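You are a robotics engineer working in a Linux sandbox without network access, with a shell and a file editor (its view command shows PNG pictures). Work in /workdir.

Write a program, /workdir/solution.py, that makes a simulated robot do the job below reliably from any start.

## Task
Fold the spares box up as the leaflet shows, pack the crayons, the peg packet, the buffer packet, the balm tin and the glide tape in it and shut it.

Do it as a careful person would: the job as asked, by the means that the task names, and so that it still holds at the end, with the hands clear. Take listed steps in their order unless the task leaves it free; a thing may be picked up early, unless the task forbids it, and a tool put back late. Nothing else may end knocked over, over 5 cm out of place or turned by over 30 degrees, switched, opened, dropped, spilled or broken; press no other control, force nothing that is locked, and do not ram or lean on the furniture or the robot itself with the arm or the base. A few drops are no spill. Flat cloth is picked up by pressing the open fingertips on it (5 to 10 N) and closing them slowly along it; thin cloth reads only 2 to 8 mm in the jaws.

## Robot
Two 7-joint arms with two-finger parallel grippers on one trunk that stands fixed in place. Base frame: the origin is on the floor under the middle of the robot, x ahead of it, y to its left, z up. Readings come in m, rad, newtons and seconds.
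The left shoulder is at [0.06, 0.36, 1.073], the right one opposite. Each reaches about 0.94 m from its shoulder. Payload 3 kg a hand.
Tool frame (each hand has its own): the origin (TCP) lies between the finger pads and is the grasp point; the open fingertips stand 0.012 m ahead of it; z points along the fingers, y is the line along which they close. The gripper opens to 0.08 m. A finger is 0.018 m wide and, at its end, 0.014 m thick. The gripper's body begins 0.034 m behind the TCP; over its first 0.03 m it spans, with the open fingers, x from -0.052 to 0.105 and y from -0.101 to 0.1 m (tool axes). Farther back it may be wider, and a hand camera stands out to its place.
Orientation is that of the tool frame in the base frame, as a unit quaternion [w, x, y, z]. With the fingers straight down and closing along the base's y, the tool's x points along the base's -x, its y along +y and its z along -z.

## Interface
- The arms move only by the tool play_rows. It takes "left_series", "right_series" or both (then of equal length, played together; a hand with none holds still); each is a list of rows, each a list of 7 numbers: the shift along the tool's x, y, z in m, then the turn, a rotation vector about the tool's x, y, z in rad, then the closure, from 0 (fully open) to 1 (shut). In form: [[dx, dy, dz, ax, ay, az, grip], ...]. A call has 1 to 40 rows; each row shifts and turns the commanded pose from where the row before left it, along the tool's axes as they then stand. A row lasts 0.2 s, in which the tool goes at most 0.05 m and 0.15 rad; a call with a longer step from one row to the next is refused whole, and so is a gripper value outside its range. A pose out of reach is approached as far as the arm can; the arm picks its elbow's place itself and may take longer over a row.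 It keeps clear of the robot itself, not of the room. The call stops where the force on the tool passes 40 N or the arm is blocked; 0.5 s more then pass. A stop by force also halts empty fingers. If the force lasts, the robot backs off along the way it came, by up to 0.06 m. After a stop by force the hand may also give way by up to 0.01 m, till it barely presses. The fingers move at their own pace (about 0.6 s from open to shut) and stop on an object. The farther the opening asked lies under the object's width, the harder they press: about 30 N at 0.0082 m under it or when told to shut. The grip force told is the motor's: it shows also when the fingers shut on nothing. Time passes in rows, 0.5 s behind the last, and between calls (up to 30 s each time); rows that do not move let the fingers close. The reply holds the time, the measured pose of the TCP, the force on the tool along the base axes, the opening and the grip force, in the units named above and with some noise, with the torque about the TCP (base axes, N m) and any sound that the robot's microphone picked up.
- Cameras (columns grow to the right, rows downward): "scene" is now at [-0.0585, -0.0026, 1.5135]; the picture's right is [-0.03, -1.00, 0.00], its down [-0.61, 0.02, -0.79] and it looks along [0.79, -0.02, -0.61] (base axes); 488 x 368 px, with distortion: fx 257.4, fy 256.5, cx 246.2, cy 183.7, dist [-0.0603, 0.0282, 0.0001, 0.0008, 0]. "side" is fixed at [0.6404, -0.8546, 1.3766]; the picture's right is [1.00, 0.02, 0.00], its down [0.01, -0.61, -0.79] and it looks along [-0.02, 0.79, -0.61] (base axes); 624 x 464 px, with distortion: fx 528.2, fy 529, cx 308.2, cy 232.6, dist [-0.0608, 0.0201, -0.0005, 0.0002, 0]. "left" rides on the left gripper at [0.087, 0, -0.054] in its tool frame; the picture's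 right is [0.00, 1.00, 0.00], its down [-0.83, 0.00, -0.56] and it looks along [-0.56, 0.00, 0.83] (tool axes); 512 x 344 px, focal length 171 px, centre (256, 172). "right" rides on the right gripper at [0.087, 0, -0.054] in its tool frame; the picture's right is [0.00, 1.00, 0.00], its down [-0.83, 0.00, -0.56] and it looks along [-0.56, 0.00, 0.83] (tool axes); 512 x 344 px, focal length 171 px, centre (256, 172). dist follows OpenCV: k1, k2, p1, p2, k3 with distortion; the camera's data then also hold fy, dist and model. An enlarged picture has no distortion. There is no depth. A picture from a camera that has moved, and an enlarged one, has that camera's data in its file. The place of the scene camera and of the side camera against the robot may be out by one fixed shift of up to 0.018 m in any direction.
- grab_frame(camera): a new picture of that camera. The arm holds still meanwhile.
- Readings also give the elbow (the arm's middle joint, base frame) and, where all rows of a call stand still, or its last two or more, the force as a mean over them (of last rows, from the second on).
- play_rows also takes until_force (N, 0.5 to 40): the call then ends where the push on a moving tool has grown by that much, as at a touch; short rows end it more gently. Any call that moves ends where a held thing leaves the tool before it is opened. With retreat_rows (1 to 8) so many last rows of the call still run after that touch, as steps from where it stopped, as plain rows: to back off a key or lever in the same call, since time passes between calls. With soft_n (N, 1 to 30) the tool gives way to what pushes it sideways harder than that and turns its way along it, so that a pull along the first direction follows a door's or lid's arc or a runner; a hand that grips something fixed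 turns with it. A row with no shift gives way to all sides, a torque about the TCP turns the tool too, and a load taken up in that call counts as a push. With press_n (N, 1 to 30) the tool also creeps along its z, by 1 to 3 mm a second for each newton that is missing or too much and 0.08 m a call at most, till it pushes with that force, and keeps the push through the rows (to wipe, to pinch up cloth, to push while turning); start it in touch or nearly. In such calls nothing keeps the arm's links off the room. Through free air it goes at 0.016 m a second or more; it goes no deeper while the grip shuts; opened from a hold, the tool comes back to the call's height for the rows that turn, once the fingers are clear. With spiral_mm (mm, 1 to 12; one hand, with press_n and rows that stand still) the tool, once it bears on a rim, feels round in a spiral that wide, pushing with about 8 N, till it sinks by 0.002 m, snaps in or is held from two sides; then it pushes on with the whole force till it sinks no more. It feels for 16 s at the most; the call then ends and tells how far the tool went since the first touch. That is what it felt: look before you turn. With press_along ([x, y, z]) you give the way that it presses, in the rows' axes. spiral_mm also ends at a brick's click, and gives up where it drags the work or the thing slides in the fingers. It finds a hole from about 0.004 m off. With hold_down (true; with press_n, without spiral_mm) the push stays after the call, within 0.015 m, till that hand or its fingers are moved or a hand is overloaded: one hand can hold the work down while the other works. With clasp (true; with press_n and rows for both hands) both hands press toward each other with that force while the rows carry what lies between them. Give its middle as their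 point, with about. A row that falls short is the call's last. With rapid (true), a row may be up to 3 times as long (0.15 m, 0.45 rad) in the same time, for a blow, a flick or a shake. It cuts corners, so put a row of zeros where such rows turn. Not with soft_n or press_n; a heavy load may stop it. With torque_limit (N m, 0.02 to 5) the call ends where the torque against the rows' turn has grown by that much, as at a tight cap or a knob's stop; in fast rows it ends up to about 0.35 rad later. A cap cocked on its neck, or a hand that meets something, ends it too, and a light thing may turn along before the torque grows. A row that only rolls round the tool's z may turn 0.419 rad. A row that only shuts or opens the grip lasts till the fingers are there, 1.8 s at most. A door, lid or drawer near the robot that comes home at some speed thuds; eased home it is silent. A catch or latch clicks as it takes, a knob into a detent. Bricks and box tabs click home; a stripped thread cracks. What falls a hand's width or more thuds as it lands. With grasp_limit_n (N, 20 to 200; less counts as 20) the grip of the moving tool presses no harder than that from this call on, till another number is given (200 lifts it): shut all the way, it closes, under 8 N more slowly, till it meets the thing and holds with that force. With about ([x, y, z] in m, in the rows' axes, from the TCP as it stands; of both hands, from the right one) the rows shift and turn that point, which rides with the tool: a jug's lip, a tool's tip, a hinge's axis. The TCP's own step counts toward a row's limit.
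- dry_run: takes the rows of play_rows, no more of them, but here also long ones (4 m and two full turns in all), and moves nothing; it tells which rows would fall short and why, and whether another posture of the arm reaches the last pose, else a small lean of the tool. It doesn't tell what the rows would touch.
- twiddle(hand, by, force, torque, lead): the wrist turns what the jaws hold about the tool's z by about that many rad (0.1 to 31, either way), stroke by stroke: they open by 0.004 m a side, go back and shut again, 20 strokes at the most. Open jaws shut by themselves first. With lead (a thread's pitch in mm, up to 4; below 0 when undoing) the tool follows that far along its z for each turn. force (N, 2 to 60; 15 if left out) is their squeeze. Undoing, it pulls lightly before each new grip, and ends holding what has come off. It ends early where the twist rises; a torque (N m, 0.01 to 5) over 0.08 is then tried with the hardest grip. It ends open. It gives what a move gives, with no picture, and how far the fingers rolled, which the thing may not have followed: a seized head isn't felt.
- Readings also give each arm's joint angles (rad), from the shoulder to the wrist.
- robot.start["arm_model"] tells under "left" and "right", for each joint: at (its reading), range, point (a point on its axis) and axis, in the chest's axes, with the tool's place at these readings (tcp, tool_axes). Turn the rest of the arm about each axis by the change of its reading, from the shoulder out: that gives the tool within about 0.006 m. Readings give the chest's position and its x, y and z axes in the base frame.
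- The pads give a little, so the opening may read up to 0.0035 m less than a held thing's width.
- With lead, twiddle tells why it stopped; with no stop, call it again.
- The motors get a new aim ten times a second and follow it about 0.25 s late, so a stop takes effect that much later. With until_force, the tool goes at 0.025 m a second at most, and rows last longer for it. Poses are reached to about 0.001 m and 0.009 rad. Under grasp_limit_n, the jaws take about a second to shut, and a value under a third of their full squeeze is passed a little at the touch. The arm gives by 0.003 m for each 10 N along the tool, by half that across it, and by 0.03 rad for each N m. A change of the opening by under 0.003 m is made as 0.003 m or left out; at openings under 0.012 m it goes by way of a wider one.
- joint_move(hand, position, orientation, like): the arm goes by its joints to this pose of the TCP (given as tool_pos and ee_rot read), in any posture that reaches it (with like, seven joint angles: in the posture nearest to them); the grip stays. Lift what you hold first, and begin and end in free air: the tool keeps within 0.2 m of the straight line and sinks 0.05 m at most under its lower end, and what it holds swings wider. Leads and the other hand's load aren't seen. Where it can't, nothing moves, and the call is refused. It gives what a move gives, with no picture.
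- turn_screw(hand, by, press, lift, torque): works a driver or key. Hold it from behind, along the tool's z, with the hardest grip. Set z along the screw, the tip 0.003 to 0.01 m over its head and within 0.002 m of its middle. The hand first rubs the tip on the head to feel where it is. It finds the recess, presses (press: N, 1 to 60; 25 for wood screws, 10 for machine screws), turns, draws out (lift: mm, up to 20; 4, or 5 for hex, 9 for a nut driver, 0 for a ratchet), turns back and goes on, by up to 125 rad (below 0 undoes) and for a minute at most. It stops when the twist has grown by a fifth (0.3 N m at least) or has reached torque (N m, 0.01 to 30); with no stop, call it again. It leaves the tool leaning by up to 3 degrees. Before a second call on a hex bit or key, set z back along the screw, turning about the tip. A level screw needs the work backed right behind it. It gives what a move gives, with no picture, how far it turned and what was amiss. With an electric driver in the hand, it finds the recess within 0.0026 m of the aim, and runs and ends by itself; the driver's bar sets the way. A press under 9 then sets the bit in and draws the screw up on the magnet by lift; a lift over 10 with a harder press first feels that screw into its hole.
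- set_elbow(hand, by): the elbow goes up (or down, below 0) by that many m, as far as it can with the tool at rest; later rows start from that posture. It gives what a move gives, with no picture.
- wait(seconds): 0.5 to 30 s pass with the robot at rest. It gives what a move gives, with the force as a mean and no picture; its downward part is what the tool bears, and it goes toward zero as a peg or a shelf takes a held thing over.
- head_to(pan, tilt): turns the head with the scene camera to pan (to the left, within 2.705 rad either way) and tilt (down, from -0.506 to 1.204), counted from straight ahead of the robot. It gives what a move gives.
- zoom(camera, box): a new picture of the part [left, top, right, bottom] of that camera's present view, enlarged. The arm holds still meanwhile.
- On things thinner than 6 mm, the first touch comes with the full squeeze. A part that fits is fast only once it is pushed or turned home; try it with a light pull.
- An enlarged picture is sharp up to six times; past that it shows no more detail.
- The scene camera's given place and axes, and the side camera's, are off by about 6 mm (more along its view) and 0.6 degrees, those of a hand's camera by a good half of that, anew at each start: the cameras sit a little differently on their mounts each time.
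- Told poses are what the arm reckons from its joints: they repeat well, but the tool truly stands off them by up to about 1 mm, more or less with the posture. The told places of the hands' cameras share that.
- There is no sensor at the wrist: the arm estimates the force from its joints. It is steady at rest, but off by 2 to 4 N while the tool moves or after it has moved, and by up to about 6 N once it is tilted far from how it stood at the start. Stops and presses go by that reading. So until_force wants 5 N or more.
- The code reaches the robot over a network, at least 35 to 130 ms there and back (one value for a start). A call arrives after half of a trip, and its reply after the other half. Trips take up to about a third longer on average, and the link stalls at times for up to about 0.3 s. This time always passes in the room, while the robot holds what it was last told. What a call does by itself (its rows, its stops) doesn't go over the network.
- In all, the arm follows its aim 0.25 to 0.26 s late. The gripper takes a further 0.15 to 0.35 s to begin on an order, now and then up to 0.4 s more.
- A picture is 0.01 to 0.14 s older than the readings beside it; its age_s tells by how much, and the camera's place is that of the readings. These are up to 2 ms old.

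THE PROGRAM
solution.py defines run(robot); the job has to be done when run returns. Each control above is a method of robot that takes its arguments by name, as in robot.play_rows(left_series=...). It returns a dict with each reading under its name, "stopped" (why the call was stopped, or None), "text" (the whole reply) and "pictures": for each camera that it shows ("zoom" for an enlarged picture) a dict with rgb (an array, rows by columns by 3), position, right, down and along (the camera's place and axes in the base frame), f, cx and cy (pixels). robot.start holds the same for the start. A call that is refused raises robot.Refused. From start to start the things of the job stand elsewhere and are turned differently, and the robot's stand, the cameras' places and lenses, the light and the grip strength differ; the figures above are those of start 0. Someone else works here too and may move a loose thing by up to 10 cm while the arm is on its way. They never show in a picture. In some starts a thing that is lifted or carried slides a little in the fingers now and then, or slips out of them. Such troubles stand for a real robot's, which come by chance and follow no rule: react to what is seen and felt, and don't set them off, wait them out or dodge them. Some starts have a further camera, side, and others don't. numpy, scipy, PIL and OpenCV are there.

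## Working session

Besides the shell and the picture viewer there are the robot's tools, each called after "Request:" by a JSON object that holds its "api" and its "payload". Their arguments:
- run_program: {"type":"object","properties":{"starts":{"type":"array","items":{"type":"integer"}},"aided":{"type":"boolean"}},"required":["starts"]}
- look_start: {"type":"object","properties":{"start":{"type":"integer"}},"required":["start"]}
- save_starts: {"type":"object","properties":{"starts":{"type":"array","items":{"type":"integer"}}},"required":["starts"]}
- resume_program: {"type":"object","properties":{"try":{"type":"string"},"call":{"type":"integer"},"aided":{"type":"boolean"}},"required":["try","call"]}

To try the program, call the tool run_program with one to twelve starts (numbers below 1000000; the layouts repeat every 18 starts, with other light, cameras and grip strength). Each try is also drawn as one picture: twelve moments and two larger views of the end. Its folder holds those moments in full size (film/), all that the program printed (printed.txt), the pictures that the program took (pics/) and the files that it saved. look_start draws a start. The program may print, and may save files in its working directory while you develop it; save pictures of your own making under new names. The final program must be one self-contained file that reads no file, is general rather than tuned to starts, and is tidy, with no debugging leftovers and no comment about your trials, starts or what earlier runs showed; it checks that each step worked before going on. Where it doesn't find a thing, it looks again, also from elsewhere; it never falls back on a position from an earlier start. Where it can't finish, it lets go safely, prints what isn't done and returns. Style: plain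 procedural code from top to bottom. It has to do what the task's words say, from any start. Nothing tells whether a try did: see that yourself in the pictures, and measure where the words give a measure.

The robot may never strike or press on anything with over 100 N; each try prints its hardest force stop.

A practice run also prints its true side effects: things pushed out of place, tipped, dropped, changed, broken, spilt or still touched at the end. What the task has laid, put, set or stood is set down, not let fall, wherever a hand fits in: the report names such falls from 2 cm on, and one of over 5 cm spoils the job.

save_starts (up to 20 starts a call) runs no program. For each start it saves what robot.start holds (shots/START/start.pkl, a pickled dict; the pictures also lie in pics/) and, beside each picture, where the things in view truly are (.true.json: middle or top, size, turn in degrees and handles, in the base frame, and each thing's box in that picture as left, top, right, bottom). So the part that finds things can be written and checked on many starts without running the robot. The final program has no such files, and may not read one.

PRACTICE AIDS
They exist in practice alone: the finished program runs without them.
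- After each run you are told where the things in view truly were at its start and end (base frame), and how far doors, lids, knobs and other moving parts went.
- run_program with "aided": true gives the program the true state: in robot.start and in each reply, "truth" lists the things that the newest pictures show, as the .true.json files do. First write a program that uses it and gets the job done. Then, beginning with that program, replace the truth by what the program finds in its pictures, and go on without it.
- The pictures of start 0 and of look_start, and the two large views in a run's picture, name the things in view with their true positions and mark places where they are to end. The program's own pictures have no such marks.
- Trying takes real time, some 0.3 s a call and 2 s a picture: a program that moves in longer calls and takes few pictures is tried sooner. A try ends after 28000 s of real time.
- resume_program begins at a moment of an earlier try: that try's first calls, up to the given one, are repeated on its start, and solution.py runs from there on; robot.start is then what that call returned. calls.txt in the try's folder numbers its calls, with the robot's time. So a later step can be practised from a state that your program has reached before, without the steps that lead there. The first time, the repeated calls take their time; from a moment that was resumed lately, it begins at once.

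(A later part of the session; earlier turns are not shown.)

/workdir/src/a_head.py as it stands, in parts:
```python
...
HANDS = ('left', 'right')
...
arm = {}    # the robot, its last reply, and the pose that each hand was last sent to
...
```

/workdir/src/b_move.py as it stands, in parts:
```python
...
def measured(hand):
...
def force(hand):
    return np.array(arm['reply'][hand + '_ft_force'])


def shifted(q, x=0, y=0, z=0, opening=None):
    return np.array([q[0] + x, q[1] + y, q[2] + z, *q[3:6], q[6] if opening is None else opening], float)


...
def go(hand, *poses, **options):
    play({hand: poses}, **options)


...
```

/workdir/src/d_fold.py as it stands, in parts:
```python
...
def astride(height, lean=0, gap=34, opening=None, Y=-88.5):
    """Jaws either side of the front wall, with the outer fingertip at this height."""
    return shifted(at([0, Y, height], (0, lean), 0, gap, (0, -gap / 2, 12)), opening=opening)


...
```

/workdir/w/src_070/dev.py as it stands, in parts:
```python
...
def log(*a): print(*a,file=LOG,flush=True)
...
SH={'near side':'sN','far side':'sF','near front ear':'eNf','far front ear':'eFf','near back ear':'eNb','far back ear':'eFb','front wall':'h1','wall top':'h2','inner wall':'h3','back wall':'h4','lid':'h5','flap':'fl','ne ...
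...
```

Request:
{"api": "resume_program", "payload": {"try": "082_start17", "call": 357, "aided": true}}

```text
start 17: the program ran to its end; ended at 689 s after 17 calls; force stops 2, the hardest at 47 N; side effects: spares box front is still touched; spares box inner is still touched; spares box right back ear is still touched; spares box left back ear is still touched; picture: runs/083_start17/film.png
truly, at the start (base frame, m): spares box middle [0.724, -0.138, 0.741], turned 12.0 degrees; crayons middle [0.616, 0.316, 0.749], turned 8.0 degrees; spares box inside top [0.723, -0.137, 0.743], turned 12.0 degrees; peg packet middle [0.777, 0.308, 0.75], turned -76.0 degrees; buffer packet middle [0.607, -0.398, 0.749], turned -118.0 degrees; balm tin middle [0.735, -0.375, 0.75], turned -75.0 degrees; glide tape middle [0.926, -0.282, 0.749], turned -57.0 degrees; spares box left front ear middle [0.628, -0.274, 0.741], turned to -0.0 degrees (shut 90.0, open 0.0); spares box left side middle [0.604, -0.164, 0.741], turned to 0.0 degrees (shut 90.0, open 0.0); spares box left lid wing middle [0.567, 0.056, 0.741], turned to 0.0 degrees (shut 90.0, open 0.0); spares box lid flap middle [0.656, 0.176, 0.741], turned to 0.0 degrees (shut 90.0, open 0.0); spares box left back ear middle [0.581, -0.055, 0.741], turned to 0.0 degrees (shut 90.0, open 0.0); spares box lid middle [0.677, 0.076, 0.741], turned to 0.0 degrees (shut 90.0, open 0.0); spares box front wall middle [0.747, -0.248, 0.741], turned to -0.0 degrees (shut 90.0, open 0.0); spares box wall top middle [0.753, -0.276, 0.741], turned to -0.0 degrees (shut 90.0, open 0.0); spares box inner wall middle [0.759, -0.304, 0.741], turned to -0.0 degrees (shut 90.0, open 0.0)
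truly, at the end (base frame, m): spares box middle [0.573, -0.117, 0.741], turned 2.0 degrees; crayons middle [0.616, 0.316, 0.749], turned 8.0 degrees; spares box inside top [0.573, -0.115, 0.743], turned 2.0 degrees; peg packet middle [0.777, 0.308, 0.75], turned -76.0 degrees; buffer packet middle [0.607, -0.398, 0.749], turned -118.0 degrees; balm tin middle [0.735, -0.375, 0.75], turned -75.0 degrees; glide tape middle [0.926, -0.282, 0.749], turned -57.0 degrees; spares box front wall middle [0.576, -0.204, 0.767], turned to 89.9 degrees (shut 90.0, open 0.0); spares box inner wall middle [0.576, -0.197, 0.77], turned to 109.1 degrees (shut 90.0, open 0.0); spares box wall top middle [0.576, -0.2, 0.794], turned to 71.0 degrees (shut 90.0, open 0.0); spares box back wall middle [0.568, -0.005, 0.741], turned to 0.0 degrees (shut 90.0, open 0.0); spares box left front ear middle [0.509, -0.203, 0.766], turned to 89.6 degrees (shut 90.0, open 0.0); spares box right front ear middle [0.642, -0.198, 0.766], turned to 89.6 degrees (shut 90.0, open 0.0); spares box right back ear middle [0.637, -0.031, 0.766], turned to 89.8 degrees (shut 90.0, open 0.0); spares box left back ear middle [0.502, -0.035, 0.766], turned to 85.9 degrees (shut 90.0, open 0.0); spares box left side middle [0.477, -0.121, 0.767], turned to 91.7 degrees (shut 90.0, open 0.0)
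truly, parts that move: spares box left front ear turns from 90 (shut) to 0 (open) degrees: -0 at the start, -0 to 90.1 on the way, 89.6 at the end; spares box left side turns from 90 (shut) to 0 (open) degrees: 0 at the start, 0 to 92 on the way, 91.7 at the end; spares box left lid wing turns from 90 (shut) to 0 (open) degrees: 0 at the start, 0 to 0 on the way, 0 at the end; spares box lid flap turns from 90 (shut) to 0 (open) degrees: 0 at the start, 0 to 0.1 on the way, 0.1 at the end; spares box left back ear turns from 90 (shut) to 0 (open) degrees: 0 at the start, 0 to 87.1 on the way, 85.9 at the end; spares box lid turns from 90 (shut) to 0 (open) degrees: 0 at the start, 0 to 0 on the way, -0 at the end; spares box front wall turns from 90 (shut) to 0 (open) degrees: -0 at the start, -0 to 90.5 on the way, 89.9 at the end; spares box wall top turns from 90 (shut) to 0 (open) degrees: -0 at the start, -0.1 to 98.4 on the way, 71 at the end
```

```bash
cd /workdir; ./M '^A|FAILED' 120
```

```text
== runs/083_start17
A up [18.3 9.2] [ 0. 1. -3.] h1=90.0 h2=69.0 h3=111.0 
A open9 [18.9 14.5] [ 0. 3. -2.] h1=89.4 h2=71.0 h3=102.8 
A shut9 [19. 10.6] [ 2. -2. -2.] h1=89.8 h2=69.8 h3=107.9 
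A up [17.6 10.6] [ 2. -2. -1.] h1=89.8 h2=69.8 h3=108.1 
A open7 [17.8 14.5] [-0. 0. -1.] h1=89.8 h2=69.8 h3=108.0 
A shut7 [17.5 9.2] [-0. -0. -1.] h1=90.0 h2=69.9 h3=110.1 
A up [15.8 9.2] [ 0. -1. -1.] h1=90.0 h2=70.4 h3=109.7 
A open5 [15.8 14.3] [ 1. 1. -0.] h1=89.8 h2=69.6 h3=108.8 
A shut5 [15.4 9.2] [ 1. -0. -0.] h1=90.0 h2=69.8 h3=110.3 
A up [15.4 9.2] [-1. -1. 4.] h1=90.0 h2=69.8 h3=110.3 
A open3 [15.4 14.3] [ 1. 0. -1.] h1=89.6 h2=69.8 h3=106.4 
A shut3 [15.6 9.2] [1. 1. 0.] h1=90.0 h2=70.0 h3=110.1 
A push [15.6 9.2] [1. 1. 0.] h1=90.0 h2=70.0 h3=110.1 
A push [15.4 9.2] [-0. 1. 8.] h1=90.0 h2=70.1 h3=109.9 
A push [15.4 9.2] [-3. 0. 13.] h1=90.0 h2=70.2 h3=109.8 
A push [15.4 9.2] [-5. -0. 17.] h1=90.0 h2=70.4 h3=109.6 
A push [14.9 9.2] [-7. -0. 20.] h1=89.9 h2=70.9 h3=109.2 
```

```bash
cd /workdir; ./N 083_start17 0 361 140 | head -5; cat > w/seat0.py <<'EOF'
arm.update({h:measured(h) for h in HANDS}); D['n']=357
def ang(): return ' '.join(f"{SH[k]}={D['T']['spares box '+k][1]['now']:.1f}" for k in('front wall','wall top','inner wall'))
def N(tag,*poses,**o):
    go('right',*poses,**{'until_force':40,**o}); log('A',tag,np.round(measured('right')[[2,6]]-[752,0],1),np.round(force('right')),round(force('left')[2]),ang(),'CLICK' if arm['clicks'] else '', 'STOP' if arm['reply']['stopped'] else '')
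    return arm['clicks']>1
N('free',astride(12,0,9.5,0),*[astride(12,0,9.5,15)]*4)
if force('left')[2]<10: go('left',shifted(arm['left'],z=-6,opening=80),step=2)
EOF
(cat w/seat0.py; cat <<'EOF'
for h in (11,10,9,8,7,6):
    N('down',astride(h,0,9.5,15),step=2)
    if N(f'shut{h}',*[astride(h,0,9.5,0)]*5,grasp_limit_n=20): break
    if N(f'open{h}',*[astride(h,0,9.5,14)]*5): break
for h in range(3,-6,-2):
    if N('push',astride(h,0,9.5,14),step=2): break
EOF
) | ./R 082_start17 'rolling' half
```

```text
.#358 N R z18.3 w9.2 q[15 31 2 128 -6 21 20] F [-0 2 7] [0 1 -3] h190 h3111 h269 h43 eNf90 eFf90 eFb91 eNb87 sN92
A up [18.3 9.2] [0 1 -3] h1=90.0 h2=69.0 h3=111.0 
.#359 N R z18.9 w14.5 q[13 31 3 128 -5 21 18] F [0 1 7] [0 3 -2] h3103 sF91
A open9 [18.9 14.5] [0 3 -2] h1=89.4 h2=71.0 h3=102.8 
.#360 N R z19.0 w10.6 q[14 30 3 128 -5 21 19] F [-0 1 7] [2 -2 -2] h3108
082_start17 303
```

Request:
{"api": "resume_program", "payload": {"try": "082_start17", "call": 357, "aided": true}}

```text
start 17: the program ran to its end; ended at 703 s after 25 calls; force stops 1, the hardest at 40 N; side effects: spares box front is still touched; spares box inner is still touched; spares box right back ear is still touched; spares box left back ear is still touched; spares box roll is still touched; picture: runs/084_start17/film.png
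truly, at the start (base frame, m): spares box middle [0.724, -0.138, 0.741], turned 12.0 degrees; crayons middle [0.616, 0.316, 0.749], turned 8.0 degrees; spares box inside top [0.723, -0.137, 0.743], turned 12.0 degrees; peg packet middle [0.777, 0.308, 0.75], turned -76.0 degrees; buffer packet middle [0.607, -0.398, 0.749], turned -118.0 degrees; balm tin middle [0.735, -0.375, 0.75], turned -75.0 degrees; glide tape middle [0.926, -0.282, 0.749], turned -57.0 degrees; spares box left front ear middle [0.628, -0.274, 0.741], turned to -0.0 degrees (shut 90.0, open 0.0); spares box left side middle [0.604, -0.164, 0.741], turned to 0.0 degrees (shut 90.0, open 0.0); spares box left lid wing middle [0.567, 0.056, 0.741], turned to 0.0 degrees (shut 90.0, open 0.0); spares box lid flap middle [0.656, 0.176, 0.741], turned to 0.0 degrees (shut 90.0, open 0.0); spares box left back ear middle [0.581, -0.055, 0.741], turned to 0.0 degrees (shut 90.0, open 0.0); spares box lid middle [0.677, 0.076, 0.741], turned to 0.0 degrees (shut 90.0, open 0.0); spares box front wall middle [0.747, -0.248, 0.741], turned to -0.0 degrees (shut 90.0, open 0.0); spares box wall top middle [0.753, -0.276, 0.741], turned to -0.0 degrees (shut 90.0, open 0.0); spares box inner wall middle [0.759, -0.304, 0.741], turned to -0.0 degrees (shut 90.0, open 0.0)
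truly, at the end (base frame, m): spares box middle [0.572, -0.12, 0.741], turned 1.0 degrees; crayons middle [0.616, 0.316, 0.749], turned 8.0 degrees; spares box inside top [0.572, -0.118, 0.743], turned 1.0 degrees; peg packet middle [0.777, 0.308, 0.75], turned -76.0 degrees; buffer packet middle [0.607, -0.398, 0.749], turned -118.0 degrees; balm tin middle [0.735, -0.375, 0.75], turned -75.0 degrees; glide tape middle [0.926, -0.282, 0.749], turned -57.0 degrees; spares box front wall middle [0.574, -0.207, 0.767], turned to 89.3 degrees (shut 90.0, open 0.0); spares box inner wall middle [0.574, -0.197, 0.77], turned to 101.7 degrees (shut 90.0, open 0.0); spares box wall top middle [0.574, -0.204, 0.794], turned to 71.7 degrees (shut 90.0, open 0.0); spares box back wall middle [0.569, -0.008, 0.741], turned to 0.0 degrees (shut 90.0, open 0.0); spares box right front ear middle [0.641, -0.201, 0.766], turned to 89.6 degrees (shut 90.0, open 0.0); spares box left front ear middle [0.508, -0.205, 0.766], turned to 89.6 degrees (shut 90.0, open 0.0); spares box right back ear middle [0.637, -0.033, 0.766], turned to 86.5 degrees (shut 90.0, open 0.0); spares box left back ear middle [0.503, -0.036, 0.766], turned to 84.5 degrees (shut 90.0, open 0.0); spares box right side middle [0.668, -0.117, 0.767], turned to 91.7 degrees (shut 90.0, open 0.0)
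truly, parts that move: spares box left front ear turns from 90 (shut) to 0 (open) degrees: -0 at the start, -0 to 89.6 on the way, 89.6 at the end; spares box left side turns from 90 (shut) to 0 (open) degrees: 0 at the start, 0 to 91.8 on the way, 91.7 at the end; spares box left lid wing turns from 90 (shut) to 0 (open) degrees: 0 at the start, 0 to 0 on the way, 0 at the end; spares box lid flap turns from 90 (shut) to 0 (open) degrees: 0 at the start, 0 to 0 on the way, 0 at the end; spares box left back ear turns from 90 (shut) to 0 (open) degrees: 0 at the start, 0 to 86.5 on the way, 84.5 at the end; spares box lid turns from 90 (shut) to 0 (open) degrees: 0 at the start, 0 to 0 on the way, 0 at the end; spares box front wall turns from 90 (shut) to 0 (open) degrees: -0 at the start, -0 to 90 on the way, 89.3 at the end; spares box wall top turns from 90 (shut) to 0 (open) degrees: -0 at the start, -0 to 71.7 on the way, 71.7 at the end
```

```bash
cd /workdir; ./M '^A|FAILED' 120
```

```text
== runs/084_start17
A free [10.7 15.6] [ 1. 3. -1.] 7 h1=89.4 h2=70.7 h3=103.6 
A down [10.3 15.4] [1. 2. 0.] 16 h1=89.4 h2=70.7 h3=103.6 
A shut11 [10.7 9.2] [ 1. -1. -1.] 16 h1=90.0 h2=69.6 h3=110.4 
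A open11 [10.7 14.5] [-0. 2. -1.] 16 h1=89.5 h2=70.4 h3=104.1 
A down [10.4 14.5] [0. 2. 0.] 16 h1=89.5 h2=70.4 h3=104.1 
A shut10 [10.1 10.8] [ 0. -1. 2.] 16 h1=89.8 h2=69.6 h3=108.3 
A open10 [10.3 14.5] [ 0. -1. 1.] 15 h1=89.8 h2=69.5 h3=109.0 
A down [10.3 14.5] [ 0. -1. 3.] 16 h1=89.8 h2=69.5 h3=108.9 
A shut9 [10.1 9.2] [-0. -3. 4.] 16 h1=90.0 h2=69.6 h3=110.5 
A open9 [10.4 14.7] [ 0. 3. -2.] 16 h1=89.6 h2=69.8 h3=105.8 
A down [10.2 14.5] [-2. 1. 6.] 15 h1=89.6 h2=69.8 h3=105.8 
A shut8 [10.3 9.2] [-4. -2. 6.] 16 h1=90.0 h2=69.8 h3=110.2 
A open8 [10.5 14.7] [ 1. 4. -1.] 16 h1=89.5 h2=70.1 h3=104.8 
A down [10.2 14.5] [-2. -1. 7.] 16 h1=89.5 h2=70.2 h3=104.8 
A shut7 [10.2 12.4] [-2. 0. 6.] 15 h1=89.6 h2=70.0 h3=105.7 
A open7 [10.4 14.7] [-0. 4. -2.] 15 h1=89.4 h2=70.8 h3=103.2 
A down [ 9.9 14.5] [-4. 2. 11.] 15 h1=89.4 h2=70.9 h3=103.1 
A shut6 [ 9.9 13.6] [-5. 2. 10.] 15 h1=89.4 h2=70.9 h3=103.4 
A open6 [10.2 16.6] [2. 2. 1.] 16 h1=89.4 h2=70.6 h3=102.5 
A push [ 9.8 14.5] [-3. -1. 18.] 15 h1=89.4 h2=71.4 h3=102.1 
A push [ 9.8 14.7] [-5. -2. 23.] 15 h1=89.4 h2=71.5 h3=102.0 
A push [ 9.7 14.7] [-7. -2. 28.] 15 h1=89.4 h2=71.6 h3=101.9 
A push [ 9.7 14.7] [-9. -3. 33.] 14 h1=89.3 h2=71.7 h3=101.8 
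A push [ 9.7 14.7] [-11. -4. 37.] 14 h1=89.3 h2=71.7 h3=101.7 
```

```bash
cd /workdir && wc -l src/*.py && cat src/a_head.py src/b_move.py
```

```text
   82 src/a_head.py
  163 src/b_move.py
  355 src/c_see.py
  321 src/d_fold.py
   95 src/dev.py
  222 src/e_pack.py
 1238 total
"""Fold the spares box up, pack the five things in it and shut it.

Lengths are in mm, angles in degrees. A pose is [x, y, z, lean in x, lean in y, yaw, opening].
Box points are (X, Y, height over the table) from the middle of its floor: X away from the robot,
Y toward the lid. Folded card springs back, so each crease is bent well past its final angle.
"""
import cv2
import numpy as np
from scipy.ndimage import map_coordinates
from scipy.optimize import least_squares, minimize
from scipy.spatial.transform import Rotation

HANDS = ('left', 'right')
OTHER = {'left': 'right', 'right': 'left'}
SIDE = {'left': 1, 'right': -1}
PARK = {'left': [450, 350, 1000, 0, 0, 0, 0], 'right': [450, -420, 1000, 0, 0, 0, 0]}
ELBOW_AHEAD = [0.35, 0, 0.26, 2.7, -2.35, 0.5, -3.3]  # joint angles (rad) for reaching under the table's edge
SKEW = 2  # the box is worked on slightly askew, so that none of its edges can catch along the table's edge
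MOUNT = {hand: [f'{hand} {k}' for k in ('dx', 'dy', 'dz', 'rx', 'ry', 'rz')] for hand in HANDS}


def across(*half):
    """The outline that is made of these corners and their mirror images."""
    return [*half, *[(-x, y) for x, y in half[::-1]]]


# The flat blank. Name: the panel that it hangs on, and its outline, which begins with the crease.
PANELS = {
    'floor': (None, across((96.3, -86.5), (96.3, 86.5))),
    'front wall': ('floor', [(-97.3, -86.5), (97.3, -86.5), (97.3, -137.7), (-97.3, -137.7)]),
    'wall top': ('front wall', [(-93.6, -137.7), (93.6, -137.7), (93.3, -144.5), (-93.3, -144.5)]),
    'inner wall': ('wall top', [(-93.3, -144.5), (93.3, -144.5), (90.3, -192.8), (-90.3, -192.8)]),
    'back wall': ('floor', [(-96, 86.5), (96, 86.5), (96, 137.6), (-96, 137.6)]),
    'lid': ('back wall', [(-92.3, 137.6), (92.3, 137.6), (92.3, 300.5), (-92.3, 300.5)]),
    'flap': ('lid', [(-87, 300.5), (87, 300.5), (75, 344.2), (-75, 344.2)]),
}
for end, s in (('near', -1), ('far', 1)):
    PANELS[f'{end} side'] = ('floor', [(s * x, y) for x, y in ((96.3, -83), (96.3, 83), (146.8, 83), (146.8, -83))])
    PANELS[f'{end} wing'] = ('lid', [(s * x, y) for x, y in (
        (92.3, 145.5), (92.3, 295), (134.5, 279), (134.5, 193), (122, 167), (107, 151))])
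    for wall, e in (('front', -1), ('back', 1)):
        PANELS[f'{end} {wall} ear'] = (f'{end} side', [(s * x, e * y) for x, y in (
            (99, 83), (145, 83), (145, 122), (135, 142.3), (99, 142.3))])
# The panels that stay square once the inner wall has clicked into the floor.
LOCKED = {'front wall': 89.5, 'wall top': 80.5, 'inner wall': 99, 'near side': 90, 'far side': 90,
          'near front ear': 89.6, 'far front ear': 89.6}

# Name: size, whether it is round, hues (degrees), least saturation, then its place in the box:
# X and Y of its middle, the hand's yaw there, and how far along the thing from its middle it is gripped.
THINGS = {
    'crayons': ((85, 30, 18), False, (8, 29), 0.42, (-39, 56, 0, 18)),
    'peg packet': ((55, 38, 20), False, (205, 250), 0.38, (40, 54, 0, -17)),
    'buffer packet': ((62, 42, 18), False, (-20, 8), 0.42, (0, -24, 90, 0)),
    'balm tin': ((53, 53, 21), True, (100, 158), 0.30, (-55, -15, 0, 0)),
    'glide tape': ((52, 52, 19), True, (40, 62), 0.64, (55, -16, 0, 0)),
}
WOOD = np.array([1.15, 1.04, 0.81])  # the table's red, green and blue, on which pictures are balanced

arm = {}    # the robot, its last reply, and the pose that each hand was last sent to
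world = {}  # the box's place and creases, the table's height and edge, the errors of the camera mounts


class Failed(Exception):
    """A step did not work."""


def sin(a):
    return np.sin(np.radians(a))


def cos(a):
    return np.cos(np.radians(a))


def rotation(vector):
    return Rotation.from_rotvec(vector, degrees=True).as_matrix()


def unit(v):
    return v / np.linalg.norm(v, axis=-1, keepdims=True)


# ---------------------------------------------------------------- moving

def tool_axes(q):
    return rotation([q[4], -q[3], 0]) @ rotation([0, 0, q[5]]) @ np.diag([-1, 1, -1])


def measured(hand):
    reply = arm['reply']
    axes = Rotation.from_quat(np.roll(reply[hand + '_ee_rot'], -1)).as_matrix()
    aside = max(np.hypot(*axes[:2, 2]), 1e-9)
    lean = axes[:2, 2] / aside * np.degrees(np.arctan2(aside, -axes[2, 2]))
    spin = tool_axes([0, 0, 0, *lean, 0]).T @ axes
    near = arm[hand][5]
    yaw = near + (180 - np.degrees(np.arctan2(spin[1, 0], spin[0, 0])) - near) % 360 - 180
    return np.array([*1000 * np.array(reply[hand + '_tool_pos']), *lean, yaw, 1000 * reply[hand + '_width']])


def force(hand):
    return np.array(arm['reply'][hand + '_ft_force'])


def shifted(q, x=0, y=0, z=0, opening=None):
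    return np.array([q[0] + x, q[1] + y, q[2] + z, *q[3:6], q[6] if opening is None else opening], float)


def play(ways, step=30, **options):
    """Take each hand through its list of poses, with at most `step` mm and 8 degrees a row."""
    ways = {hand: np.vstack([arm[hand], way]) for hand, way in ways.items()}
    legs = np.diff(list(ways.values()), axis=1)
    counts = np.maximum(np.linalg.norm(legs[..., :3], axis=2) / step, np.linalg.norm(legs[..., 3:6], axis=2) / 8)
    counts = np.maximum(np.ceil(counts.max(axis=0) - 1e-6), 1).astype(int)
    rows = {hand: [] for hand in ways}
    for hand, way in ways.items():
        for begin, finish, count in zip(way, way[1:], counts):
            poses = np.linspace(begin, finish, count + 1)
            for a, b in zip(poses, poses[1:]):
                back = tool_axes(a).T
                turn = Rotation.from_matrix(back @ tool_axes(b)).as_rotvec()
                rows[hand].append(np.r_[back @ (b - a)[:3] / 1000, turn, np.clip(1 - b[6] / 80, 0, 1)].tolist())
    short = False
    for i in range(0, counts.sum(), 40):
        reply = arm['reply'] = arm['robot'].play_rows(**{h + '_series': rows[h][i:i + 40] for h in ways}, **options)
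        arm['clicks'] += reply['text'].count('click')
        short = short or 'out of reach' in reply['text'] or 'would meet' in reply['text']
        if reply['stopped']:
            break
    for hand, way in ways.items():
        arm[hand] = way[-1].copy()
    if reply['stopped'] or short:
        missed = max(np.linalg.norm((measured(hand) - arm[hand])[:3]) for hand in ways)
        for hand in HANDS if reply['stopped'] else ways:
            arm[hand][:6] = measured(hand)[:6]
        if 'until_force' not in options and (reply['stopped'] or missed > 8):
            raise Failed(reply['stopped'] or 'a pose is out of reach')


def go(hand, *poses, **options):
    play({hand: poses}, **options)


def grip(hand, opening, **options):
    go(hand, shifted(arm[hand], opening=opening), **options)


def wait(seconds):
    arm['reply'] = arm['robot'].wait(seconds=seconds)


def rise(hand, height=900):
    if arm[hand][2] < height - 20:
        go(hand, shifted(arm[hand], z=height - arm[hand][2]), step=40)


def hover(hand, q, height=900, posture=None):
    """Go through free air to the place over pose q, with the elbow up and room in all joints."""
    rise(hand, height)
    if abs(q[6] - arm[hand][6]) > 2:
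        grip(hand, q[6])
    q = shifted(q, z=max(height - q[2], 0))
    wrist = q[:3] - 200 * tool_axes(q)[:, 2]
    inward = np.arctan2(360 - SIDE[hand] * wrist[1], wrist[0] - 60)
    roll = np.clip(inward + SIDE[hand] * np.radians(q[5]), -3.6, 2.0)
    try:
        arm['reply'] = arm['robot'].joint_move(
            hand=hand, position=(q[:3] / 1000).tolist(), like=posture or [float(inward), 0.2, 0, 2, 0, 1, float(roll)],
            orientation=np.roll(Rotation.from_matrix(tool_axes(q)).as_quat(), 1).tolist())
    except arm['robot'].Refused:
        go(hand, q, step=40)
        return
    arm[hand] = q
    if arm['reply']['stopped']:
        arm[hand][:6] = measured(hand)[:6]
        raise Failed(arm['reply']['stopped'])


def park(hand):
    if np.linalg.norm((arm[hand] - PARK[hand])[:6]) > 10:
        hover(hand, shifted(PARK[hand], opening=arm[hand][6]))


def box_axes():
    return rotation([0, 0, world['yaw']])


def at(point, lean=(0, 0), yaw=0, opening=0, part=(0, 0, 12)):
    """The pose that brings this part of the tool (at first the middle of its tip) to a box point."""
    q = np.array([0, 0, 0, *box_axes()[:2, :2] @ lean, yaw + world['yaw'], opening])
    q[:3] = [world['x'], world['y'], world['table']] + box_axes() @ point - tool_axes(q) @ part
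    return q


def lowest_at(point, lean, yaw, opening=0):
    """As `at`, but the fingers' lowest corner has the point's height."""
    q = at(point, lean, yaw, opening)
    return shifted(q, z=np.abs(tool_axes(q)[2, :2]) @ [9, opening / 2 + 14])


def bearing(crease, outward, angle, radius, lean, yaw):
    """The pose of shut fingers that bear on a panel's outer face, `radius` from its crease."""
    along = np.array([*cos(angle) * np.array(outward), sin(angle)])
    normal = np.array([*sin(angle) * np.array(outward), -cos(angle)])
    into = -tool_axes(at(crease, lean, yaw)).T @ box_axes() @ normal
    corner = [9, 14] * np.clip(4 * into[:2], -1, 1)
    return at(crease + radius * along + 1.5 * normal, lean, yaw, 0, (*corner, 12))


def hold(hand, spot, lean, yaw, opening=56, push=22, top=3):
    """Press the card down with the fingertips, and leave the hand so."""
    def over(height):
        return lowest_at([*spot, top + height], lean, yaw, opening)

    approach(hand, over(130))
    go(hand, over(60), over(12), step=40)
    go(hand, over(3), step=4)
    idle = force(hand)
    sag = np.r_[unit(over(0)[:2] - [60, 360 * SIDE[hand]]) / 4, 1]
    go(hand, shifted(over(0), *-7 * sag), step=4)
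    for _ in range(2):
        felt = force(hand) - idle
        deeper = np.clip((push - felt[2]) / 2.6, -4, 4)
        go(hand, shifted(arm[hand], *np.r_[np.clip(felt[:2] / 5, -2, 2), 0] - deeper * sag), step=4)


def crease_for(hand, normal, seconds=8):
    """Make up for the arm's give against a panel with this outward normal, and let the crease set."""
    goal, normal = arm[hand][:3].copy(), box_axes() @ normal
    for _ in range(3):
        if np.linalg.norm(force(hand)) < 20:
            go(hand, shifted(arm[hand], *normal * np.clip((goal - measured(hand)[:3]) @ normal, -5, 5)), step=3)
    wait(seconds)


def back_off():
    """Draw both hands out of the card, wherever they are."""
    arm.update({hand: measured(hand) for hand in HANDS})
    low = [hand for hand in HANDS if arm[hand][2] < 880]
    for hand in sorted(low, key=lambda h: force(h)[2]):
        grip(hand, min(arm[hand][6] + 14, 80), until_force=40)
        go(hand, shifted(arm[hand], *-55 * tool_axes(arm[hand])[:, 2]), step=10, until_force=30)
    for hand in sorted(low, key=lambda h: np.hypot(*arm[h][3:5])):
        go(hand, shifted(arm[hand], y=30 * SIDE[hand], z=930 - arm[hand][2]), until_force=30)
```

```bash
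cd /workdir && cat src/d_fold.py
```

```text
# ---------------------------------------------------------------- folding

def work(what, action, inside, moved, done):
    """Do a step with the box this far inside the table's edge and look at it, up to four times, till it is done."""
    for _ in range(4):
        if done():
            return
        try:
            if inside:
                slide(inside)
            action()
        except Failed as why:
            print(f'Broke off while {what}: {why}')
            back_off()
        survey(*moved)
    if not done():
        raise Failed(f'{what} did not work')


def overhang(Y=0):
    """How far the box's middle line is inside the table's edge, at this Y."""
    x, y = at([0, Y, 0])[:2]
    return x - world['edge'] + (y - world['edge y']) * np.tan(np.radians(world['edge turn']))


def free_lane():
    """The y for the box at which both ends of the blank are clear of the things on the table."""
    low, high = -200, -20
    for name, spot in world['things'].items():
        x, y, _ = prism(name, *spot, 0).T
        if x.min() < world['x'] + 110 and spot[1] < world['y']:
            low = max(low, y.max() + 196)
        elif x.min() < world['x'] + 90:
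            high = min(high, y.min() - 345)
    return np.clip(-120, low + 20, high - 20) if high - low > 40 else (low + high) / 2


def aim_box(inside):
    world.update(y=world['lane'], yaw=world['edge turn'] + SKEW)
    world['x'] -= overhang() - inside


def drag_blank(inside):
    """Slide the flat blank with the fingertips of both hands."""
    def both(height):
        return {'left': [lowest_at([0, 220, height], (0, -10), -90)], 'right': [lowest_at([0, -40, height], (0, 10), 90)]}

    for hand in HANDS:
        approach(hand, both(130)[hand][0])
    play(both(60))
    play(both(12))
    play(both(-2), step=4)
    aim_box(inside - 0.08 * (overhang() - inside))
    play(both(-2), step=8)
    play(both(6), step=4)
    play(both(80))


def lead_box(inside):
    """Slide the box by its far side, which stands."""
    def pinch(opening):
        side = world['far side']
        return at([96.3 + 38 * cos(side), 35, 1.5 + 38 * sin(side)], (side - 90, 0), 90, opening, (0, 0, 0))

    park('left')
    approach('right', pinch(36))
    go('right', shifted(pinch(36), z=60), step=40)
    go('right', pinch(36), step=12)
    grip('right', 0, grasp_limit_n=20)
    aim_box(inside)
    go('right', pinch(0), step=8)
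    grip('right', 30)


def slide(inside):
    """Bring the box into its lane, along the table's edge and this far inside it."""
    for _ in range(4):
        errors = overhang() - inside, world['y'] - world['lane'], world['yaw'] - world['edge turn'] - SKEW
        if (np.abs(errors) < ([8, 15, 3] if inside > 70 else [5, 15, 1.4])).all():
            return
        (lead_box if world['far side'] > 70 else drag_blank)(inside)
        survey()
    raise Failed('the box does not slide into place')


def start_far_creases():
    """Hold the far panels down and tip the rest of the blank up, so that they stand off the table afterwards."""
    def under(angle, radius=244, height=0):
        return at([96 - radius * cos(angle), -20, radius * sin(angle) + height], (28, 14), 0, 0, (-9, 0, -6))

    park('right')
    hold('left', (118, 131), (0, 0), -180, 80, push=26)
    approach('right', at([-180, -20, 140]))
    go('right', at([-180, -20, 50], (10, 5)), under(0, 274, -10), under(0, 244, -10), step=25)
    go('right', *map(under, np.linspace(0, 54, 12)), step=10)
    wait(5)
    go('right', *map(under, np.linspace(54, 24, 5)), step=10)
    go('left', shifted(arm['left'], z=16), step=4)
    rise('left')
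    go('right', *map(under, np.linspace(24, 0, 5)), under(0, 244, -10), step=8)
    go('right', under(0, 274, -10), at([-180, -20, 50], (10, 5)), at([-180, -20, 140]))
    world['far side'] = world['far wing'] = 24


def fold_far(name, hand, crease, width, top, lean, yaw):
    """Take a raised far panel by its rim with the side of the fingers, and bend it over."""
    def pose(angle):
        if angle >= 80:
            return bearing(crease, (1, 0), angle, width - 11, lean, yaw)
        rim = crease + width * np.array([cos(angle), 0, sin(angle)]) + 1.5 * np.array([sin(angle), 0, -cos(angle)])
        return at(rim - [0.04 * (80 - angle), 0, 0], lean, yaw, 0, (-9, 0, 12 - min(14, rim[2] - 6)))

    first = np.clip(world[name] - 10, 14, 60)
    outside = shifted(pose(first), x=12)
    approach(hand, outside)
    go(hand, shifted(outside, z=60), shifted(outside, z=10), step=40)
    go(hand, outside, *map(pose, [first, *(a for a in range(20, 80, 10) if a > first)]), step=4)
    go(hand, *map(pose, [90, 100, *np.linspace(110, top, 5)]), step=5)
    crease_for(hand, [sin(top), 0, -cos(top)])
    go(hand, *map(pose, [*np.linspace(top, 85, 5), 70]), step=8)
    go(hand, shifted(arm[hand], x=8))
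    rise(hand)
    world[name] = 0.59 * top


def fold_near(name, hand, crease, width, top, lean, holder):
    """Bend a panel that stands over the table's edge up from below."""
    def pose(angle):
        return bearing(crease, (-1, 0), angle, width - 11, lean, 0)

    outside = shifted(pose(-25), x=-40)
    approach(hand, outside, ELBOW_AHEAD)
    go(hand, outside, step=40)
    hold(*holder)
    go(hand, pose(-25), *map(pose, np.linspace(-10, top, 13)), step=6)
    crease_for(hand, [-sin(top), 0, -cos(top)])
    go(hand, *map(pose, np.linspace(top, 60, 6)), step=8)
    rise(holder[0])
    go(holder[0], shifted(arm[holder[0]], y=90 * SIDE[holder[0]], z=50))
    go(hand, shifted(arm[hand], x=-20))
    rise(hand)
    world[name] = 0.59 * top


def fold_far_side():
    park('right')
    hold('left', (-15, 35), (15, 0), 0, 70)
    fold_far('far side', 'right', np.array([96, -30, 1.5]), 51.5, 152, (-8, 15), 180)
    world['far front ear'] = world['far back ear'] = -17


def fold_near_side():
    park('left')
    fold_near('near side', 'right', np.array([-96, -30, 1.5]), 51.5, 152, (48, 6), ('left', (28, 30), (6, 0), -180, 70, 23))
    world['near front ear'] = world['near back ear'] = -19


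def fold_far_wing():
    park('left')
    hold('right', (-17, 206), (17, 0), 0, 70)
    fold_far('far wing', 'left', np.array([92, 255, 1.5]), 42, 150, (-13, -15), -180)


def fold_near_wing():
    park('right')
    fold_near('near wing', 'left', np.array([-92, 256, 1.5]), 42, 150, (47, -7), ('right', (26, 214), (5, 5), 180, 50))


def fold_ear(hand, end, wall):
    """Pinch an ear from above and turn it about its crease."""
    s, e, name = 1 if end == 'far' else -1, 1 if wall == 'back' else -1, f'{end} {wall} ear'
    side = max(world[f'{end} side'], 88)
    upward, inward = np.array([s * cos(side), 0, sin(side)]), np.array([-s * sin(side), 0, cos(side)])
    flip = -180 if name == 'near back ear' else 0

    def pose(angle, opening=0):
        point = [s * 96.3, e * 83, 1.5] + 36 * upward + 44 * (np.array([0, e * cos(angle), 0]) + inward * sin(angle))
        return at(point, (s * (side - 90), 0), s * e * (angle - 90) + flip, opening, (0, 0, 0))

    first = max(world[name], -5)
    approach(hand, pose(first))
    go(hand, shifted(pose(first, 44), z=70), step=40)
    go(hand, pose(first, 44), step=12)
    grip(hand, 0, grasp_limit_n=20)
    if measured(hand)[6] < 0.5:
        raise Failed('the ear is not in the jaws')
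    go(hand, *map(pose, np.linspace(first, 150, 22)[1:]), step=8)
    wait(8)
    go(hand, *map(pose, np.linspace(150, 88, 9)[1:]), step=8)
    grip(hand, 24)
    rise(hand)
    world[name] = 87


def fold_ears(wall):
    hand, holder = HANDS[::-1] if wall == 'front' else HANDS
    park(hand)
    hold(holder, (8, 200 if wall == 'front' else -165), (0, -15 * SIDE[holder]), -90 * SIDE[holder])
    for end in ('far', 'near') if wall == 'front' else ('near', 'far'):
        if world[f'{end} {wall} ear'] < 80:
            fold_ear(hand, end, wall)


def start_front_wall():
    """Lift the front panels by the corner that stands over the table's edge."""
    def pose(angle):
        return bearing(np.array([-84, -86.5, 1.5]), (0, -1), angle, 98, (20, 40), 90)

    park('right')
    hold('left', (-5, 35), (0, 0), 0, 60)
    outside = shifted(pose(-7), x=-25, y=-12)
    approach('right', outside)
    go('right', shifted(outside, z=60), outside, step=30)
    go('right', pose(-7), step=6)
    go('right', *map(pose, np.linspace(5, 90, 9)), step=8)
    wait(4)
    go('right', *map(pose, np.linspace(80, 30, 5)), step=12)
    go('right', shifted(arm['right'], y=-25))
    world['front wall'] = 46


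def astride(height, lean=0, gap=34, opening=None, Y=-88.5):
    """Jaws either side of the front wall, with the outer fingertip at this height."""
    return shifted(at([0, Y, height], (0, lean), 0, gap, (0, -gap / 2, 12)), opening=opening)


def roll_front_wall():
    """Stand the front wall up, roll the inner wall over the ears, and press its tabs into their slots."""
    def pushing(angle, height, radius):
        point = [0, -86.5 - radius * cos(angle) - 1.5 * sin(angle), height + radius * sin(angle) - 1.5 * cos(angle)]
        return at(point, (0, 12), 0, 34, (0, 31, 12))

    park('right')
    hold('left', (0, 85), (0, -10), -90, 80, push=18, top=49)
    rolled_before = world['inner wall'] > 30
    outside = astride(32, 12, 74, Y=-133) if rolled_before else shifted(pushing(35, 1.5, 92), y=-20)
    approach('right', outside)
    go('right', shifted(outside, z=60), outside, step=30, grasp_limit_n=24)
    if rolled_before:
        go('right', astride(34, 12, 66, Y=-112), astride(42, 12, 50), *[astride(44, 12)] * 3, step=4)
    else:
        go('right', *[pushing(a, 1.5, 92) for a in (40, 55, 70, 85)], step=8)
        go('right', *[pushing(a, 53, 42) for a in (100, 110, 125, 135, 145, 155, 165, 175)], step=6)
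    world.update({'front wall': 50, 'wall top': 56, 'inner wall': 60})
    go('right', astride(42, 10), astride(30, 5), astride(18), astride(12), step=3)
    seat_tabs()
    go('left', shifted(arm['left'], y=-12), step=3)
    go('left', shifted(arm['left'], z=20), step=4)
    go('right', *[astride(12, 0, 9.5, 30)] * 4, until_force=40)
    go('right', astride(70, 0, 9.5, 30), step=10)


def seat_tabs():
    """Rocking the shut jaws walks the tabs over the floor and into their slots; a push then clicks them home."""
    def nudge(*poses, **options):
        go('right', *poses, **{'until_force': 40, **options})
        if arm['reply']['stopped']:
            go('left', holder, step=2, until_force=30)

    holder, arm['clicks'] = arm['left'].copy(), 0
    for gap in (28, 22, 16):
        nudge(*[astride(11, 0, gap)] * 3)
    for stroke in range(18):
        gap = max(measured('right')[6] - 4, 9.5)
        nudge(astride(11, 0, gap, 0), astride(14, 7, gap, 0), astride(11, 0, gap, 0), grasp_limit_n=24 if stroke < 9 else 32)
        if measured('right')[6] > 10.2:
            continue
        nudge(*[astride(height, lean, 9.5, 0) for height, lean in ((14, 7), (12, 0), (14, -11), (12, 0))])
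        for height in range(7, -10, -2):
            if arm['clicks'] < 2 and force('right')[2] < 28 + stroke / 3:
                nudge(astride(height, 0, 9.5, 0), step=2, until_force=25)
        if arm['clicks'] > 1:
            world.update(LOCKED, latched=True)
            return
        nudge(astride(12, 0, 9.5, 0), *[astride(12, 0, 9.5, 15)] * 4, step=4)
        nudge(*[astride(12, 0, 9.5, 0)] * 3)


def fold_flap():
    """Crease the flap to less than square: its spring against the inner wall is what keeps the lid shut."""
    crease, top = np.array([-overhang(335) - 21, 300.5, 1.5]), 135

    def pose(angle):
        if angle >= 68:
            return bearing(crease, (0, 1), angle, 33, (0, -17), -90)
        rim = crease + 44 * np.array([0, cos(angle), sin(angle)]) + 1.5 * np.array([0, sin(angle), -cos(angle)])
        return at(rim - [0, 0.04 * (80 - angle), 0], (0, -17), -90, 0, (-9, 0, -1))

    park('left')
    hold('right', (8, 182), (0, 10), 90)
    outside = shifted(pose(0), y=15, z=-3)
    approach('left', outside)
    go('left', shifted(outside, z=30))
    go('left', outside, shifted(pose(0), z=-3), *map(pose, (0, 10, 20, 30)), step=4)
    go('left', *map(pose, [40, 50, 60, 80, 90, 100, *np.linspace(110, top, 4)]), step=5)
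    crease_for('left', [0, sin(top), -cos(top)])
    go('left', *map(pose, np.linspace(top, 70, 6)), step=8)
    go('left', shifted(arm['left'], y=10))
    world['flap'] = 0.59 * top


def work_ears(wall):
    ears = [f'near {wall} ear', f'far {wall} ear']
    work(f'folding the {wall} ears', lambda: fold_ears(wall), 80, ears, lambda: min(world[ear] for ear in ears) >= 80)


def fold_box():
    work('starting the far creases', start_far_creases, 80, ['far side', 'far wing'],
         lambda: min(world['far side'], world['far wing']) > 16)
    work('folding the far side', fold_far_side, 80, ['far side'], lambda: world['far side'] > 78)
    work('folding the near side', fold_near_side, 80, ['near side'], lambda: world['near side'] > 78)
    work_ears('front')
    work_ears('back')
    work('lifting the front wall', start_front_wall, 53, ['front wall'], lambda: world['front wall'] > 30)
    work('rolling the front wall in', roll_front_wall, 53, ['front wall'], lambda: world['latched'] and world['front wall'] > 80)
    work_ears('back')
    work('folding the far wing', fold_far_wing, 53, ['far wing'], lambda: world['far wing'] > 83)
    work('folding the near wing', fold_near_wing, 53, ['near wing'], lambda: world['near wing'] > 83)
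    work('folding the flap', fold_flap, 53, ['flap'], lambda: world['flap'] > 60)
```

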